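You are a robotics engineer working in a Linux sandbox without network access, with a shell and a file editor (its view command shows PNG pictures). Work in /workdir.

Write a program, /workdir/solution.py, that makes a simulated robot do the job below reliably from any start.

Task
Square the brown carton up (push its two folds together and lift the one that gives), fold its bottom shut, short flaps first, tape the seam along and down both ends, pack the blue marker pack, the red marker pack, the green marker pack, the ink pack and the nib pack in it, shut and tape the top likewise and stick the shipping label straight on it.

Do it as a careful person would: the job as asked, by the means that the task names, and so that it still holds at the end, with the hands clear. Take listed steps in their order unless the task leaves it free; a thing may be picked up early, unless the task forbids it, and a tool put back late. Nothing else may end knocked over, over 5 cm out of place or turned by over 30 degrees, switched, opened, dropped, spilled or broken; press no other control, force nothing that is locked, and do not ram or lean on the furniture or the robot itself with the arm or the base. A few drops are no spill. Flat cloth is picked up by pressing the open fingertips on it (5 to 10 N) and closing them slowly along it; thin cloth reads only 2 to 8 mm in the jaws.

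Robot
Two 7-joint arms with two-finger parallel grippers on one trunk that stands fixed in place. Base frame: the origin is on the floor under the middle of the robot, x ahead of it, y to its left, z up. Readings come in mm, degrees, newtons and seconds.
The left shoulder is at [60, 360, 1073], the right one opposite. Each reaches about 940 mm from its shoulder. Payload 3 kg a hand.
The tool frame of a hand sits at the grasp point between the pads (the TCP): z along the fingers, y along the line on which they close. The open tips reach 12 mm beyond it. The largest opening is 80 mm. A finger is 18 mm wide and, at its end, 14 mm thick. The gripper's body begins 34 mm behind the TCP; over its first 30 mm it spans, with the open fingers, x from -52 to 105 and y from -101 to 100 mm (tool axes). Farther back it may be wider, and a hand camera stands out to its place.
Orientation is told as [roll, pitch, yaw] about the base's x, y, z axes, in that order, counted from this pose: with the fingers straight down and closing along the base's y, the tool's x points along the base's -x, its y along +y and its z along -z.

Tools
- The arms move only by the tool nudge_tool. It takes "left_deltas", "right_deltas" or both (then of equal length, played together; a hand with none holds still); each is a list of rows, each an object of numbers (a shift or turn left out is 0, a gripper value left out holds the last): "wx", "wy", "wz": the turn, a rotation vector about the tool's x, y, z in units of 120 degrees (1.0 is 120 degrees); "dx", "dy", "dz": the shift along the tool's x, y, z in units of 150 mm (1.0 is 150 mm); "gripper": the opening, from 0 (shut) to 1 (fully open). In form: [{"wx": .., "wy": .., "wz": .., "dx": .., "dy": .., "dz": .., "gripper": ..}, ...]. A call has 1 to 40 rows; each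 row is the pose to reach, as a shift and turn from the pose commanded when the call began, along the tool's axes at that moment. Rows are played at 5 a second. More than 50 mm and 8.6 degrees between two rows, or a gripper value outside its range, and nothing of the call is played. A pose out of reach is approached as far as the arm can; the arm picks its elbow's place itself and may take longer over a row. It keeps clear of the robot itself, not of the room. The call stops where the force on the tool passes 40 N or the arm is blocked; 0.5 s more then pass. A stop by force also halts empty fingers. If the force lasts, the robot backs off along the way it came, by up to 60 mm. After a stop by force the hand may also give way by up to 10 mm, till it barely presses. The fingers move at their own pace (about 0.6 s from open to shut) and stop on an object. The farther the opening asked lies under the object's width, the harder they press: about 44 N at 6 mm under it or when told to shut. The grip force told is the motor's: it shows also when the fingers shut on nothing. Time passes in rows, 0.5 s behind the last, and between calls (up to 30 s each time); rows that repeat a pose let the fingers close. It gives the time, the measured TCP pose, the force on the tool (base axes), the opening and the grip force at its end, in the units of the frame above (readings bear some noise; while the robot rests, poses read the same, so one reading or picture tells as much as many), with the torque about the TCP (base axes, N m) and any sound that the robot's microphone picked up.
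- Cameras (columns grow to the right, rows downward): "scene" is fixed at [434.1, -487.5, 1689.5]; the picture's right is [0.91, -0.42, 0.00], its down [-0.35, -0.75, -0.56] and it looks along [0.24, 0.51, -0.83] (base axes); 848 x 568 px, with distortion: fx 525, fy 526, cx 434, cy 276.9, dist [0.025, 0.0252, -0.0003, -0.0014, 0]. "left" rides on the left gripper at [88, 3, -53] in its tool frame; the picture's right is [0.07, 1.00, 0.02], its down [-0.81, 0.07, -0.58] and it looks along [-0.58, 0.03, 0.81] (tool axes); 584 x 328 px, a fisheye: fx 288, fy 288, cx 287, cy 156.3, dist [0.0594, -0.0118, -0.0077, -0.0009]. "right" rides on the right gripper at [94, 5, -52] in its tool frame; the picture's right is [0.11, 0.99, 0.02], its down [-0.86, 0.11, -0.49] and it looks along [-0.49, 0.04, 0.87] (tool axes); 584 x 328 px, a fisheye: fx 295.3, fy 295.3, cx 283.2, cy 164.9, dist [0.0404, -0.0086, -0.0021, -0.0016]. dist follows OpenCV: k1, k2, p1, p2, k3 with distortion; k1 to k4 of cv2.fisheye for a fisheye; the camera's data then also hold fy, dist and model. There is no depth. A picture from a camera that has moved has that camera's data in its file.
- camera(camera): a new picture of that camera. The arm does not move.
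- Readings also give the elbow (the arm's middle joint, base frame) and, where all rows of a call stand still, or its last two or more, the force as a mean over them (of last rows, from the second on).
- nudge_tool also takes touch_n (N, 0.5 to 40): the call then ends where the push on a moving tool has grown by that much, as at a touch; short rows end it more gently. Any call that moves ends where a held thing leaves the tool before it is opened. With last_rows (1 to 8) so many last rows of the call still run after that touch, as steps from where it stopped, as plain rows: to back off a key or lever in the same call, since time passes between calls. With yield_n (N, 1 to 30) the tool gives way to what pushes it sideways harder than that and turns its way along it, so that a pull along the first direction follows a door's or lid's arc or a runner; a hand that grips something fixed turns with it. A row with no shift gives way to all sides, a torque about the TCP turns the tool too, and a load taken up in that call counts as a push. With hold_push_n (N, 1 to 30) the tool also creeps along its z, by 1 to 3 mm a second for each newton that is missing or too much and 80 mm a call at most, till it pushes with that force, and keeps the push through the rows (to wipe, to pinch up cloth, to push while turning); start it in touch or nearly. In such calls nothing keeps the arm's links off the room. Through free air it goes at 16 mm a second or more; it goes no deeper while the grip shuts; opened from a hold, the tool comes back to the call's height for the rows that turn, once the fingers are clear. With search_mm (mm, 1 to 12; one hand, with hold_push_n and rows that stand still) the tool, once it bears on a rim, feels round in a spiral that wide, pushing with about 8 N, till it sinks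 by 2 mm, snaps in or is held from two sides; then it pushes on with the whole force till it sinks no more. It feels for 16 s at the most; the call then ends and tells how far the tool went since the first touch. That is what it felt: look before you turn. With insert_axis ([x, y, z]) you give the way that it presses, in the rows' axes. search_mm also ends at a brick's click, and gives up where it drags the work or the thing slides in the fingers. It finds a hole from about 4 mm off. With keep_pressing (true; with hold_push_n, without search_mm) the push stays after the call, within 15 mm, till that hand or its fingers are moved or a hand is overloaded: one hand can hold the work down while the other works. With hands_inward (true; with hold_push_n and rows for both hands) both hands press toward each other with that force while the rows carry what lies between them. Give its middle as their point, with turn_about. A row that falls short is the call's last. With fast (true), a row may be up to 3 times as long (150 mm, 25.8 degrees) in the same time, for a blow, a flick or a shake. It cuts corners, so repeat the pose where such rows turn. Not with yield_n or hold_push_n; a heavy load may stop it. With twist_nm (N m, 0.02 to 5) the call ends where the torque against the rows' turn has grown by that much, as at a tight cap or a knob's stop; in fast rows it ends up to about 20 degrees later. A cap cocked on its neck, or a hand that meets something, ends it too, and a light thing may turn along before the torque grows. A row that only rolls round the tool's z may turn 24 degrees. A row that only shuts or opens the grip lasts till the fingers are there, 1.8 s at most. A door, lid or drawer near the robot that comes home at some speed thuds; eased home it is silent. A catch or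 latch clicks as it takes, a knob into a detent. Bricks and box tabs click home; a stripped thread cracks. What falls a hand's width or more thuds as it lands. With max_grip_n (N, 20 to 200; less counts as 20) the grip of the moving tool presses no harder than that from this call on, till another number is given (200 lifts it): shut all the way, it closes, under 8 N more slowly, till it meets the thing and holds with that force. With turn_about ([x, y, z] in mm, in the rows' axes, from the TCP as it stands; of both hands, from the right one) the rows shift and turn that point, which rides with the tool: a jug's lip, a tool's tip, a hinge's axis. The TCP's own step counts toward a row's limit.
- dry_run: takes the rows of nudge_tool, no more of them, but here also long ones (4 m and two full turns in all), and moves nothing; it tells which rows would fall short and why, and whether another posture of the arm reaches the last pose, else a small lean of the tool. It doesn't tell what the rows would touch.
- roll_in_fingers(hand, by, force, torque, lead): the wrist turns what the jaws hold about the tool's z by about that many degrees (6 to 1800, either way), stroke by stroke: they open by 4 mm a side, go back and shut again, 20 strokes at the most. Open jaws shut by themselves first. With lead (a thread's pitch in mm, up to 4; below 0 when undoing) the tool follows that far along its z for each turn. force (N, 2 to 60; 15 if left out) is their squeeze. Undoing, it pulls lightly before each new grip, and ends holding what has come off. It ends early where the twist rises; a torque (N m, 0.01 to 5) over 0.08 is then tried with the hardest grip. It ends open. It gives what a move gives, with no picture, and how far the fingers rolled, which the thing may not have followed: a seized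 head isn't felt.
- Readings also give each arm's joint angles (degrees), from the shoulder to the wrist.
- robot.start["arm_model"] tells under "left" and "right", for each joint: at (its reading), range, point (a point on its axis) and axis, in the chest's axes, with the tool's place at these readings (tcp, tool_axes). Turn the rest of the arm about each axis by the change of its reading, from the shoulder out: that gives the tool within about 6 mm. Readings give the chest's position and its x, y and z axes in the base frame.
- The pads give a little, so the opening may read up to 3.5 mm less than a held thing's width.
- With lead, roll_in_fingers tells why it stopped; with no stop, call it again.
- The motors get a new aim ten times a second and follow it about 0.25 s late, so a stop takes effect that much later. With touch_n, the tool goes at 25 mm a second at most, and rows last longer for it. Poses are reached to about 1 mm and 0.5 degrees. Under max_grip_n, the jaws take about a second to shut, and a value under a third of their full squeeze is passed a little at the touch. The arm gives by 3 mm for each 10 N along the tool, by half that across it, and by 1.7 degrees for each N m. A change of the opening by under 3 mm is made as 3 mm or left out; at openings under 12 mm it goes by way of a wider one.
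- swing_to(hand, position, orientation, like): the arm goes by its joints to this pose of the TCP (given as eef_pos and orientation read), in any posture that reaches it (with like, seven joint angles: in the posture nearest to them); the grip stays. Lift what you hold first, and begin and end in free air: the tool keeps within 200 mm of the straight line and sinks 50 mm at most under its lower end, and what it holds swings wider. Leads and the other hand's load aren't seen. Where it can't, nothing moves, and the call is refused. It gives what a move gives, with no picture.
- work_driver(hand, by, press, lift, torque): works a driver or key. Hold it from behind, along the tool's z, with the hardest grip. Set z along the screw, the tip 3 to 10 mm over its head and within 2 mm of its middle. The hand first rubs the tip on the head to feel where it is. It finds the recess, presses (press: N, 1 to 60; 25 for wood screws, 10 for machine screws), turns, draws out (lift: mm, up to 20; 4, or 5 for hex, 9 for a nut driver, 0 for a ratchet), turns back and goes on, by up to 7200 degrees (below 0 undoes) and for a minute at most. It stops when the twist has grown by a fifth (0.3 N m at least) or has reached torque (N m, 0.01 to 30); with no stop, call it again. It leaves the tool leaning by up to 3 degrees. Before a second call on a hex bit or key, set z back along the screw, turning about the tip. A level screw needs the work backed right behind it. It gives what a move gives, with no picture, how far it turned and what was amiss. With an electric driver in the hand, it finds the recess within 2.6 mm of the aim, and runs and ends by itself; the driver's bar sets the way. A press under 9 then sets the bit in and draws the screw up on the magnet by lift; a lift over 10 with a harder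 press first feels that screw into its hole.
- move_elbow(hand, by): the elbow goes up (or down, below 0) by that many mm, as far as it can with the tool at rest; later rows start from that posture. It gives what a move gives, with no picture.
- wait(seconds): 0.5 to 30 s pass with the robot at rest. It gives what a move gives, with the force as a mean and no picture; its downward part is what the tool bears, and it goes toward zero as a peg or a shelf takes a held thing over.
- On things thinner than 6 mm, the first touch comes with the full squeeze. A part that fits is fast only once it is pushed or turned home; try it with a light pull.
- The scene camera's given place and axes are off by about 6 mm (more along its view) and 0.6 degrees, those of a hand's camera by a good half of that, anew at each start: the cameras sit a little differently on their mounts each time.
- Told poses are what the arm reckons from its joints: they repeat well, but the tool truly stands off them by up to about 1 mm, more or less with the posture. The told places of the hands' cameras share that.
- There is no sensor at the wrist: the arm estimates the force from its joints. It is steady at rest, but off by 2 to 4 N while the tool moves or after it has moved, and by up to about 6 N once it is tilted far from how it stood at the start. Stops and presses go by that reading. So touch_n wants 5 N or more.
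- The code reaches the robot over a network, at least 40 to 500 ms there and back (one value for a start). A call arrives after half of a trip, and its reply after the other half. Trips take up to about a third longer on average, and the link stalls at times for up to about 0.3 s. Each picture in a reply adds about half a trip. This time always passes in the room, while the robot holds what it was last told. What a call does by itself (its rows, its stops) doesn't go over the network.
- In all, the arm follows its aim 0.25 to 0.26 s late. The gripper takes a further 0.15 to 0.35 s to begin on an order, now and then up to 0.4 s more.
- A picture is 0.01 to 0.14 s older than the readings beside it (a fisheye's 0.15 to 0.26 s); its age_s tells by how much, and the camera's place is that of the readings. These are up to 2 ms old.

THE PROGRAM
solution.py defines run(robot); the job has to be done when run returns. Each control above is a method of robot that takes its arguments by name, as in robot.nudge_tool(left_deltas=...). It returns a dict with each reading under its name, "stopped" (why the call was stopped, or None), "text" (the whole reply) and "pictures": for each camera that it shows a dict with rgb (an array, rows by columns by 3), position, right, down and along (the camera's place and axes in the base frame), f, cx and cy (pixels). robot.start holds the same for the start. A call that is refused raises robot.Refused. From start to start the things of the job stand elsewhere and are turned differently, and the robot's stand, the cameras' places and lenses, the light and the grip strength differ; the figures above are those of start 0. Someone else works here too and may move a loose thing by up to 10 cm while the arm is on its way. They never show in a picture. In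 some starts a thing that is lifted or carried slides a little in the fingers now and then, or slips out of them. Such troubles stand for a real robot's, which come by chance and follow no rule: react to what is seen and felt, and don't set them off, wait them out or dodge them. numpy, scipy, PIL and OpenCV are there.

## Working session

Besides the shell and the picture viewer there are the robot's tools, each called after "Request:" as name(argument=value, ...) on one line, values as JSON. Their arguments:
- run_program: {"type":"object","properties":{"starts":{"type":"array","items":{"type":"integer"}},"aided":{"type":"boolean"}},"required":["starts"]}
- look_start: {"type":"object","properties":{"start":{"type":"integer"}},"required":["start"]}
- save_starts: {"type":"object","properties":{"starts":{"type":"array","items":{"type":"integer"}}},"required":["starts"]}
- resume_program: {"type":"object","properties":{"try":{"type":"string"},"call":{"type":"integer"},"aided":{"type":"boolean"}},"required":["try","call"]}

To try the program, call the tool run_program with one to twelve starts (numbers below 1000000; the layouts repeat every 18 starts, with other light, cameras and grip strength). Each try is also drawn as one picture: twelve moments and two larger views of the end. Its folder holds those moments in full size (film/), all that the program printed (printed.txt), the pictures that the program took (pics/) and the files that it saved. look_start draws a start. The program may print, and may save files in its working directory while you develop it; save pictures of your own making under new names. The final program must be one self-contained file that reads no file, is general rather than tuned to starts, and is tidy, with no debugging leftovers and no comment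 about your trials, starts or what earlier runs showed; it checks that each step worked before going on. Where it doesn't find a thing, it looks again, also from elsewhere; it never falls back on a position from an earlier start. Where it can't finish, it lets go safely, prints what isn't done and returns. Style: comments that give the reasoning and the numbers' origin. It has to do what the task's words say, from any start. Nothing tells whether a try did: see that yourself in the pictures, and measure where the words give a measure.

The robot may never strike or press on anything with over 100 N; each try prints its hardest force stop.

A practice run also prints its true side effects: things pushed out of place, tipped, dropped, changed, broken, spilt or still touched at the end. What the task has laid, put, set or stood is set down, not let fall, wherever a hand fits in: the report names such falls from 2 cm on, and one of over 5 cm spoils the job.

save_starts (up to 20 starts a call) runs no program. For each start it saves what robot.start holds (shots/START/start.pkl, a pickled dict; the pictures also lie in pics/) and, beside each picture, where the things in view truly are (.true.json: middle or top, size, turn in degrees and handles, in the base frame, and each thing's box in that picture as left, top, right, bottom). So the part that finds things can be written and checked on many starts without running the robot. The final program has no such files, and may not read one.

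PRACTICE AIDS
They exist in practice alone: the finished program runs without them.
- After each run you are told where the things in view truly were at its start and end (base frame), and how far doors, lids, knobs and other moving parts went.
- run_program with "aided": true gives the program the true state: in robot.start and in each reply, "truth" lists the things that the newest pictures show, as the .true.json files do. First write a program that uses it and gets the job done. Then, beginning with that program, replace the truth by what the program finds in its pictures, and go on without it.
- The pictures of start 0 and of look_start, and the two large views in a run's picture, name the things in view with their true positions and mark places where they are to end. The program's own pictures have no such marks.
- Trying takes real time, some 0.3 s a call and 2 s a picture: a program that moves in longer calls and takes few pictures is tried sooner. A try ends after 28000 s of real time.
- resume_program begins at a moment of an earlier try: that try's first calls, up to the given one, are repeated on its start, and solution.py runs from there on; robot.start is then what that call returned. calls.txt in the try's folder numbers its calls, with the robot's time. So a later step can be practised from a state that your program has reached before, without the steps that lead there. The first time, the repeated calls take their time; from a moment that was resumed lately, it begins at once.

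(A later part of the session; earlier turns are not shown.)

```bash
cd /workdir && for r in 021 022 023 029 030 031 032 033 034 035 036; do echo "######## $r"; n=$(grep -n '^def run' runs/${r}_*/solution.py | head -1 | cut -d: -f1); tail -n +$((n)) runs/${r}_*/solution.py; done; grep -n -A14 '^def short_path' runs/024_*/solution.py
```

```text
######## 021
def run(robot):
    b = Bot(robot)
    R=rpy(0,0,90)
    b.go(right=(V(715,-40,1000),R)); brief(b,'over')
    b.go(right=(V(715,-40,966),R),step=6,hold=3); brief(b,'down')
    b.grip('right',30); brief(b,'open')
    b.go(right=(V(715,-125,966),R)); b.grip('right',0); brief(b,'regrip')
    f=b.truth['brown carton left bottom flap']; print(f)
    H=V(*f['pivot']); ax=V(*f['axis']); ax/=np.linalg.norm(ax)
    n=np.cross(ax,V(0,0,1))   # inward
    print(n)
    RL=rot(ax,-35)@rpy(0,0,np.degrees(np.arctan2(n[1],n[0]))+90)
    def at(a,r=58,off=7):
        return (tipped(RL,H+rot(ax,a)@(V(0,0,r)-off*n),(0,0,8)),RL,0)
    b.go(left=(at(0,off=40)[0]+V(0,0,80),RL)); b.go(left=at(0,off=30),hold=3); brief(b,'pre')
    for a in (0,10,20,40,60,75,90):
        b.go(left=at(a),hold=4,step=6); brief(b,f'a{a}')
    b.cam('scene')
    for a in (75,60,45,30,15,0):
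        b.go(left=at(a),hold=4,step=6); brief(b,f'a{a}')
######## 022
def run(robot):
    b = Bot(robot)
    R=rpy(0,0,0)
    b.go(right=(V(630,-115,1010),R)); brief(b,'over')
    b.go(right=(V(630,-115,967),R),step=6,hold=3); brief(b,'down')
    b.grip('right',30); brief(b,'open')
    b.go(right=(V(540,-115,972),rpy(0,-25,0))); b.grip('right',0); brief(b,'regrip')
    c=V(630,-38,740)
    RL=rpy(0,0,-90)
    P=short_path(c+V(110,25,173),V(-1,0,0),RL)
    b.go(left=(P[0][0]+V(35,0,60),RL,0)); b.go(left=(P[0][0]+V(35,0,0),RL),hold=3); brief(b,'pre')
    for k in (1,4,7,10,11):
        b.go(left=P[max(0,k-3) if k<11 else 10:k],hold=4,step=6); brief(b,f'k{k}')
    b.cam('scene')
    b.go(left=(P[-1][0]+V(0,0,140),RL)); brief(b,'up')
    f=b.truth['brown carton front bottom flap']; print(f['centre'])
    p=V(*f['centre'])+V(90,0,17)
    b.go(left=(p+V(0,0,70),rpy(),40)); b.go(left=(p,rpy()),step=10); b.grip('left',0); brief(b,'pinch')
    b.grip('right',30); b.go(right=(V(520,-115,1060),None))
    RR=rpy(0,0,90)
    P=short_path(c+V(-110,-25,173),V(1,0,0),RR)
    b.go(right=(P[0][0]+V(-25,0,80),RR,0)); b.go(right=(P[0][0]+V(-25,0,0),RR),hold=3); brief(b,'pre')
    for k in (1,4,7,10,11):
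        b.go(right=P[max(0,k-3) if k<11 else 10:k],hold=4,step=6); brief(b,f'k{k}')
    b.cam('scene')
    b.go(right=(P[-1][0]+V(-20,0,140),RR)); brief(b,'up')
    b.grip('left',30); b.go(left=(p+V(0,0,80),None)); brief(b,'free')
    RL=rot('x',-40)@RL; RR=rot('x',40)@RR
    PL=long_path(c+V(0,75.25,177),V(0,-1,0),RL); PR=long_path(c+V(0,-75.25,177),V(0,1,0),RR)
    b.go(left=(PL[0][0]+V(0,30,80),RL,80),right=(PR[0][0]+V(0,-30,80),RR,80))
    b.go(left=(PL[0][0]+V(0,30,0),RL),right=(PR[0][0]+V(0,-30,0),RR),hold=3); brief(b,'pre')
    for k in range(10):
        b.go(left=PL[k],right=PR[k],hold=3,step=5); brief(b,f'k{k}')
        if b.last['stopped']: break
    b.cam('scene')
######## 023
def run(robot):
    b = Bot(robot)
    R=rpy(0,0,0)
    b.go(right=(V(630,-57,1010),R)); brief(b,'over')
    b.go(right=(V(630,-57,967),R),step=6,hold=3); brief(b,'down')
    b.grip('right',30); brief(b,'open')
    b.go(right=(V(550,-57,974),rpy(0,-15,0))); b.grip('right',0); brief(b,'regrip')
    c=V(630,20,740)
    RL=rpy(0,0,-90)
    P=short_path(c+V(110,15,173),V(-1,0,0),RL); RF=rot('y',-12)@RL
    b.go(left=(P[0][0]+V(35,0,60),RF,0)); b.go(left=(P[0][0]+V(35,0,0),RF),hold=3); brief(b,'pre')
    for k in (1,4,7,10,11):
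        b.go(left=P[max(0,k-3) if k<11 else 10:k],hold=4,step=6); brief(b,f'k{k}')
    b.cam('scene')
    b.go(left=(P[-1][0]+V(0,0,140),RL)); brief(b,'up')
    f=b.truth['brown carton front bottom flap']; print(f['centre'])
    p=V(*f['centre'])+V(90,0,17)
    b.go(left=(p+V(0,0,70),rpy(),40)); b.go(left=(p,rpy()),step=10); b.grip('left',0); brief(b,'pinch')
    b.grip('right',30); b.go(right=(V(520,-57,1060),None))
    RR=rpy(0,0,90)
    P=short_path(c+V(-110,-25,173),V(1,0,0),RR)
    b.go(right=(P[0][0]+V(-25,0,80),RR,0)); b.go(right=(P[0][0]+V(-25,0,0),RR),hold=3); brief(b,'pre')
    for k in (1,4,7,10,11):
        b.go(right=P[max(0,k-3) if k<11 else 10:k],hold=4,step=6); brief(b,f'k{k}')
    b.cam('scene')
    b.go(right=(P[-1][0]+V(-20,0,140),RR)); brief(b,'up')
    b.grip('left',30); b.go(left=(p+V(0,0,80),None)); brief(b,'free')
    RL=rot('x',-40)@RL; RR=rot('x',40)@RR
    PL=long_path(c+V(0,75.25,177),V(0,-1,0),RL); PR=long_path(c+V(0,-75.25,177),V(0,1,0),RR)
    b.go(left=(PL[0][0]+V(0,30,80),RL,80),right=(PR[0][0]+V(0,-30,80),RR,80))
    b.go(left=(PL[0][0]+V(0,30,0),RL),right=(PR[0][0]+V(0,-30,0),RR),hold=3); brief(b,'pre')
    for k in range(10):
        b.go(left=PL[k],right=PR[k],hold=3,step=5); brief(b,f'k{k}')
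        if b.last['stopped']: break
    b.cam('scene')
######## 029
def run(robot):
    b = Bot(robot)
    G=rot('z',1); O=V(710,-317,740)
    p,R=gp(O,G,V(0,0,0))
    RL=rpy(0,0,-90)
    b.go(left=(V(560,200,1080),rpy(),80),right=(p+V(0,0,150),R,60))
    b.go(left=(V(628,45,1030),rot('y',-20)@RL),right=(p,R),step=12)
    b.grip('right',0); gun(b,'grip')
    nose=V(145,-50,0); N=O+G@nose
    b.go(right=[gp(N+V(-2.5*a,0,a/15),G@rot('y',a),nose) for a in range(5,50,5)],hold=3); gun(b,'tilt')
    b.go(right=gp(N+V(-160,0,100),G@rot('y',55),nose),hold=3); gun(b,'lift')
    b.go(right=gp(V(680,-330,900),UP),hold=3); gun(b,'erect')
    GY=rot('z',-90)@UP
    b.go(right=gp(V(640,-250,900),GY),hold=3); gun(b,'erect'); b.show('')
    b.go(left=[(V(625,45,995),None),(V(642,45,990),None),(V(645,45,979),RL)],step=8,hold=2); brief(b,'str')
    b.go(left=[(V(640,45,975),None,50),(V(640,45,960),None,34),(V(640,45,945),None,30)],step=5,hold=2); brief(b,'str')
    for z in (932,928,924):
        b.go(left=(V(640,45,z),None),step=4,hold=3); brief(b,f'z{z}')
    b.go(right=gp(V(640,-180,870),GY),hold=3); gun(b,'pre')
    for y in (-168,-164,-161,-158):
        b.go(right=gp(V(640,y,870),GY),hold=3,step=3); gun(b,f'y{y}'); brief(b,'')
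    for z in (890,915):
        b.go(right=gp(V(640,-158,z),GY),hold=3,step=4); gun(b,f'z{z}'); brief(b,'')
    b.go(right=[gp(V(640,-150-9*np.cos(a),919+11*np.sin(a)),GY) for a in np.radians([0,20,40,60,75,90])],hold=3,step=4); gun(b,'edge'); brief(b,'')
    b.cam('left')
    b.go(right=gp(V(640,-90,930),GY),hold=3,step=5); gun(b,'top'); brief(b,'')
    b.cam('left'); b.cam('scene')
######## 030
def run(robot):
    b = Bot(robot)
    RL=rpy(0,0,-90)
    GY=rot('z',-90)@UP
    b.swing('right',*gp(V(640,-270,900),GY)); gun(b,'erect'); b.show('')
    b.go(left=[(V(625,45,995),None),(V(642,45,990),None),(V(645,45,979),RL)],step=8,hold=2); brief(b,'str')
    b.go(left=[(V(640,45,975),None,50),(V(640,45,960),None,34),(V(640,45,945),None,30)],step=5,hold=2); brief(b,'str')
    for z in (932,928,924):
        b.go(left=(V(640,45,z),None),step=4,hold=3); brief(b,f'z{z}')
    b.go(right=gp(V(640,-180,870),GY),hold=3); gun(b,'pre')
    for y in (-168,-164,-161,-158):
        b.go(right=gp(V(640,y,870),GY),hold=3,step=3); gun(b,f'y{y}'); brief(b,'')
    for z in (890,915):
        b.go(right=gp(V(640,-158,z),GY),hold=3,step=4); gun(b,f'z{z}'); brief(b,'')
    b.go(right=[gp(V(640,-150-9*np.cos(a),919+11*np.sin(a)),GY) for a in np.radians([0,20,40,60,75,90])],hold=3,step=4); gun(b,'edge'); brief(b,'')
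    b.cam('left')
    b.go(right=gp(V(640,-90,930),GY),hold=3,step=5); gun(b,'top'); brief(b,'')
    b.cam('left'); b.cam('scene')
######## 031
def run(robot):
    b = Bot(robot); brief(b,'')
    H=V(716.5,-38,917); Q=rot('y',-33); R=Q@rpy(0,0,90)
    b.go(left=(V(600,100,1100),rpy(0,0,90),30))
    b.go(left=(H+Q@V(0,0,110),R,30)); b.go(left=(H+Q@V(0,0,55),R),step=10); b.grip('left',0); brief(b,'pinch')
    C=V(640,-38,0); p=b.cmd['left'][0]; C2=V(625,-20,0)
    b.go(left=[(p+V(0,0,15),R)]+[(C+(C2-C)*a/90+rot('z',-a)@(p-C)+V(0,0,15),rot('z',-a)@R) for a in range(10,91,10)]); brief(b,'yaw')
    b.go(left=(b.cmd['left'][0]-V(0,0,15),None),step=5,hold=2); b.grip('left',30)
    p,R=b.cmd['left']; b.go(left=(p-R[:,2]*70,R)); brief(b,'down')
    G=rot('z',1); O=V(710,-317,740)
    p,R=gp(O,G,V(0,0,0))
    b.go(left=(V(560,100,1080),rpy(),80),right=(p+V(0,0,150),R,60))
    b.go(right=(p,R),step=12)
    b.grip('right',0); gun(b,'grip')
    nose=V(145,-50,0); N=O+G@nose
    b.go(right=[gp(N+V(-2.5*a,0,a/15),G@rot('y',a),nose) for a in range(5,50,5)],hold=3); gun(b,'tilt')
    b.go(right=gp(N+V(-160,0,100),G@rot('y',55),nose),hold=3); gun(b,'lift')
    b.go(right=gp(V(680,-330,900),UP),hold=3); gun(b,'erect')
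    b.go(right=gp(V(780,-200,900),UP),hold=3); gun(b,'erect')
    b.go(right=gp(V(780,-20,880),UP),hold=3); gun(b,'erect'); b.show(''); brief(b,'')
    b.cam('left'); b.cam('scene')
    for x in b.fresh: print(x)
######## 032
def run(robot):
    b = Bot(robot); brief(b,'')
    RL=rot('y',-25)@rpy()
    b.go(left=[(V(545,-20,1010),RL),(V(545,-20,979),RL)],step=12,hold=2); brief(b,'str')
    b.go(left=[(V(545,-20,975),None,50),(V(545,-20,960),None,34),(V(545,-20,945),None,30)],step=5,hold=2); brief(b,'str')
    for z in (934,930):
        b.go(left=(V(545,-20,z),None),step=4,hold=3); brief(b,f'z{z}')
    Y=-22
    for x in (756,752,749,746):
        b.go(right=gp(V(x,Y,865),UP),hold=3,step=3); gun(b,f'x{x}'); brief(b,'')
    for z in (890,915):
        b.go(right=gp(V(746,Y,z),UP),hold=3,step=4); gun(b,f'z{z}'); brief(b,'')
    b.cam('scene')
    b.go(right=[gp(V(738+8*np.cos(a),Y,918+9*np.sin(a)),UP) for a in np.radians([0,20,40,60,75,90])],hold=3,step=4); gun(b,'edge'); brief(b,'')
    b.go(right=gp(V(680,Y,927),UP),hold=3,step=5); gun(b,'top'); brief(b,'')
    b.cam('left'); b.cam('right'); b.cam('scene')
######## 033
def run(robot):
    b = Bot(robot); brief(b,'')
    Y=-20
    b.go(right=gp(V(650,Y,927),UP),hold=3,step=5); gun(b,'top'); brief(b,'')
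    b.go(left=(V(520,-20,1000),None,80),step=10); brief(b,'lifted')
    S=rot('x',-80)@rpy(0,0,90)
    b.go(left=[(V(480,200,1050),rpy()),(V(600,150,880),S)]); brief(b,'side')
    b.cam('left')
    for x in (600,550,512):
        b.go(right=gp(V(x,Y,927),UP),hold=3,step=5); gun(b,'top'); brief(b,'')
    b.cam('left'); b.cam('scene')
    b.go(left=(V(520,130,830),S))
    for a in (20,40,60):
        G=rot('y',-a)@UP
        b.go(right=gp(V(511-9*np.sin(np.radians(a)),Y,918+9*np.cos(np.radians(a))),G),hold=3,step=5); gun(b,f'a{a}'); brief(b,'')
    b.cam('left')
    for z in (915,890,865):
        b.go(right=gp(V(502,Y,z),G),hold=3,step=4); gun(b,f'z{z}'); brief(b,'')
    b.cam('left'); b.show('')
######## 034
def run(robot):
    b = Bot(robot); brief(b,'')
    Y=-20
    G=rot('y',-60)@UP
    b.go(left=(V(520,200,950),None))
    b.go(left=look(b,'left',(470,170,990),(520,-20,900))); b.cam('left'); b.cam('scene')
    b.go(right=gp(V(470,Y,865),G),hold=3,step=4); gun(b,'away'); brief(b,''); b.cam('left')
    b.go(right=gp(V(430,Y,930),G),hold=3,step=6); gun(b,'away'); brief(b,''); b.cam('left')
    b.go(right=gp(V(480,Y,1000),G),hold=3,step=6); gun(b,'away'); brief(b,''); b.cam('left'); b.cam('scene')
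    for x in b.fresh:
        if 'tape' in x['name']: print(x)
######## 035
def run(robot):
    b = Bot(robot); brief(b,'')
    Y=-19
    G=rot('y',-60)@UP
    RL=rot('x',-20)@rpy()
    b.go(left=[(V(520,200,950),None),(V(600,100,1020),RL,0),(V(650,30,950),RL)])
    b.go(left=(V(650,30,925),RL),step=5,hold=2); brief(b,'hold')
    for x in (502,500,498,496):
        b.go(right=gp(V(x,Y,862),G),hold=3,step=2); gun(b,f'x{x}')
    brief(b,'')
    b.go(right=gp(V(496,Y,852),G),hold=3,step=2); gun(b,f'down')
    for a in (55,50,46,42,38,34,30):
        G=rot('y',-a)@UP
        b.go(right=gp(V(496-max(0,42-a)*.5,Y,852),G),hold=3,step=3); gun(b,f'a{a}')
    brief(b,'')
    b.go(right=gp(V(460,Y,852),G),hold=3,step=3); gun(b,f'away')
    b.go(left=[(V(650,60,1020),None),(V(520,200,1020),None),look(b,'left',(430,150,950),(520,-20,880))+(80,)]); b.cam('left')
    b.go(left=[(V(520,200,1050),None),(V(780,170,1000),rpy()),look(b,'left',(790,170,1000),(740,-20,880))]); b.cam('left')
######## 036
def run(robot):
    b = Bot(robot); brief(b,'')
    Y=-19
    G=rot('y',-60)@UP
    RL=rot('x',-20)@rpy()
    b.go(left=[(V(520,200,950),None),(V(600,100,1020),RL,0),(V(650,30,950),RL)])
    b.go(left=(V(650,30,925),RL),right=gp(V(498,Y,912),G),step=5,hold=2); brief(b,'hold')
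    for x in (504,506,508):
        b.go(right=gp(V(x,Y,912),G),hold=3,step=2); gun(b,f'x{x}')
    brief(b,'')
    b.go(right=gp(V(508,Y,885),G),hold=3,step=4); gun(b,f'down')
    b.go(right=gp(V(508,Y,858),G),hold=3,step=4); gun(b,f'down')
    for a in (55,50,46,42,38,34,30):
        G=rot('y',-a)@UP
        b.go(right=gp(V(509-max(0,42-a)*.3,Y,858),G),hold=3,step=3); gun(b,f'a{a}')
    brief(b,'')
    b.go(right=gp(V(450,Y,858),G),hold=3,step=3); gun(b,f'away')
    b.go(left=[(V(650,60,1020),None),(V(520,200,1020),None),look(b,'left',(430,150,950),(520,-20,880))+(80,)]); b.cam('left')
211:def short_path(H, n, R, depth=11):
212-    """H hinge point, n inward unit"""
213-    Z=V(0,0,1); out=[]
214-    for a in range(0,91,10):
215-        s,c=np.sin(np.radians(a)),np.cos(np.radians(a)); r=58
216-        out.append((tipped(R,H+n*(r*s-3.5*c-14)+Z*(r*c+3.5*s)),R))
217-    out.append((tipped(R,H+n*36-Z*depth),R))
218-    return out
219-def long_path(H,n,R,r=50,top=90,a0=0):
220-    Z=V(0,0,1); out=[]
221-    for a in list(range(a0,top,10))+[top]:
222-        s,c=np.sin(np.radians(a)),np.cos(np.radians(a))
223-        d=n*s+Z*c; m=-n*c+Z*s
224-        e=min((R@V(k*9,0,12) for k in(-1,1)),key=lambda e:e@m)
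225-        tip=R@V(0,0,12)
```

```bash
cd /workdir/dev && python3 lay.py
```

```text
Traceback (most recent call last):
  File "/workdir/dev/lay.py", line 12, in <module>
    T=things(s); z=[x for x in T if x['name']=='brown carton'][0]['foot_top_z'][0]
                   ~~~~~~~~~~~~~~~~~~~~~~~~~~~~~~~~~~~~~~~~~~~^^^
IndexError: list index out of range
```

View /workdir/tmp/m.png

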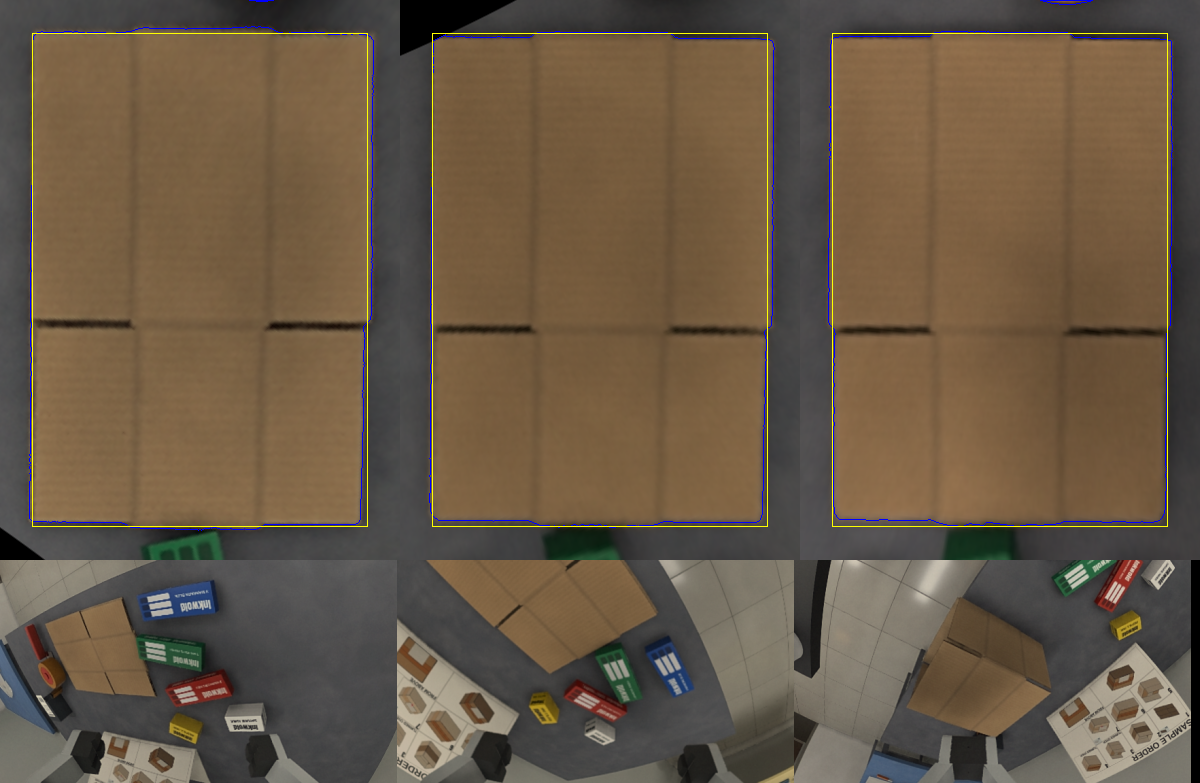

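```bash
cd /workdir/dev && sed -i "s/z=\[x for x in T if x\['name'\]=='brown carton'\]\[0\]\['foot_top_z'\]\[0\]/z=min(x['foot_top_z'][0] for x in T if 'foot_top_z' in x)/" lay.py && python3 lay.py
```

```text
(no output)
```

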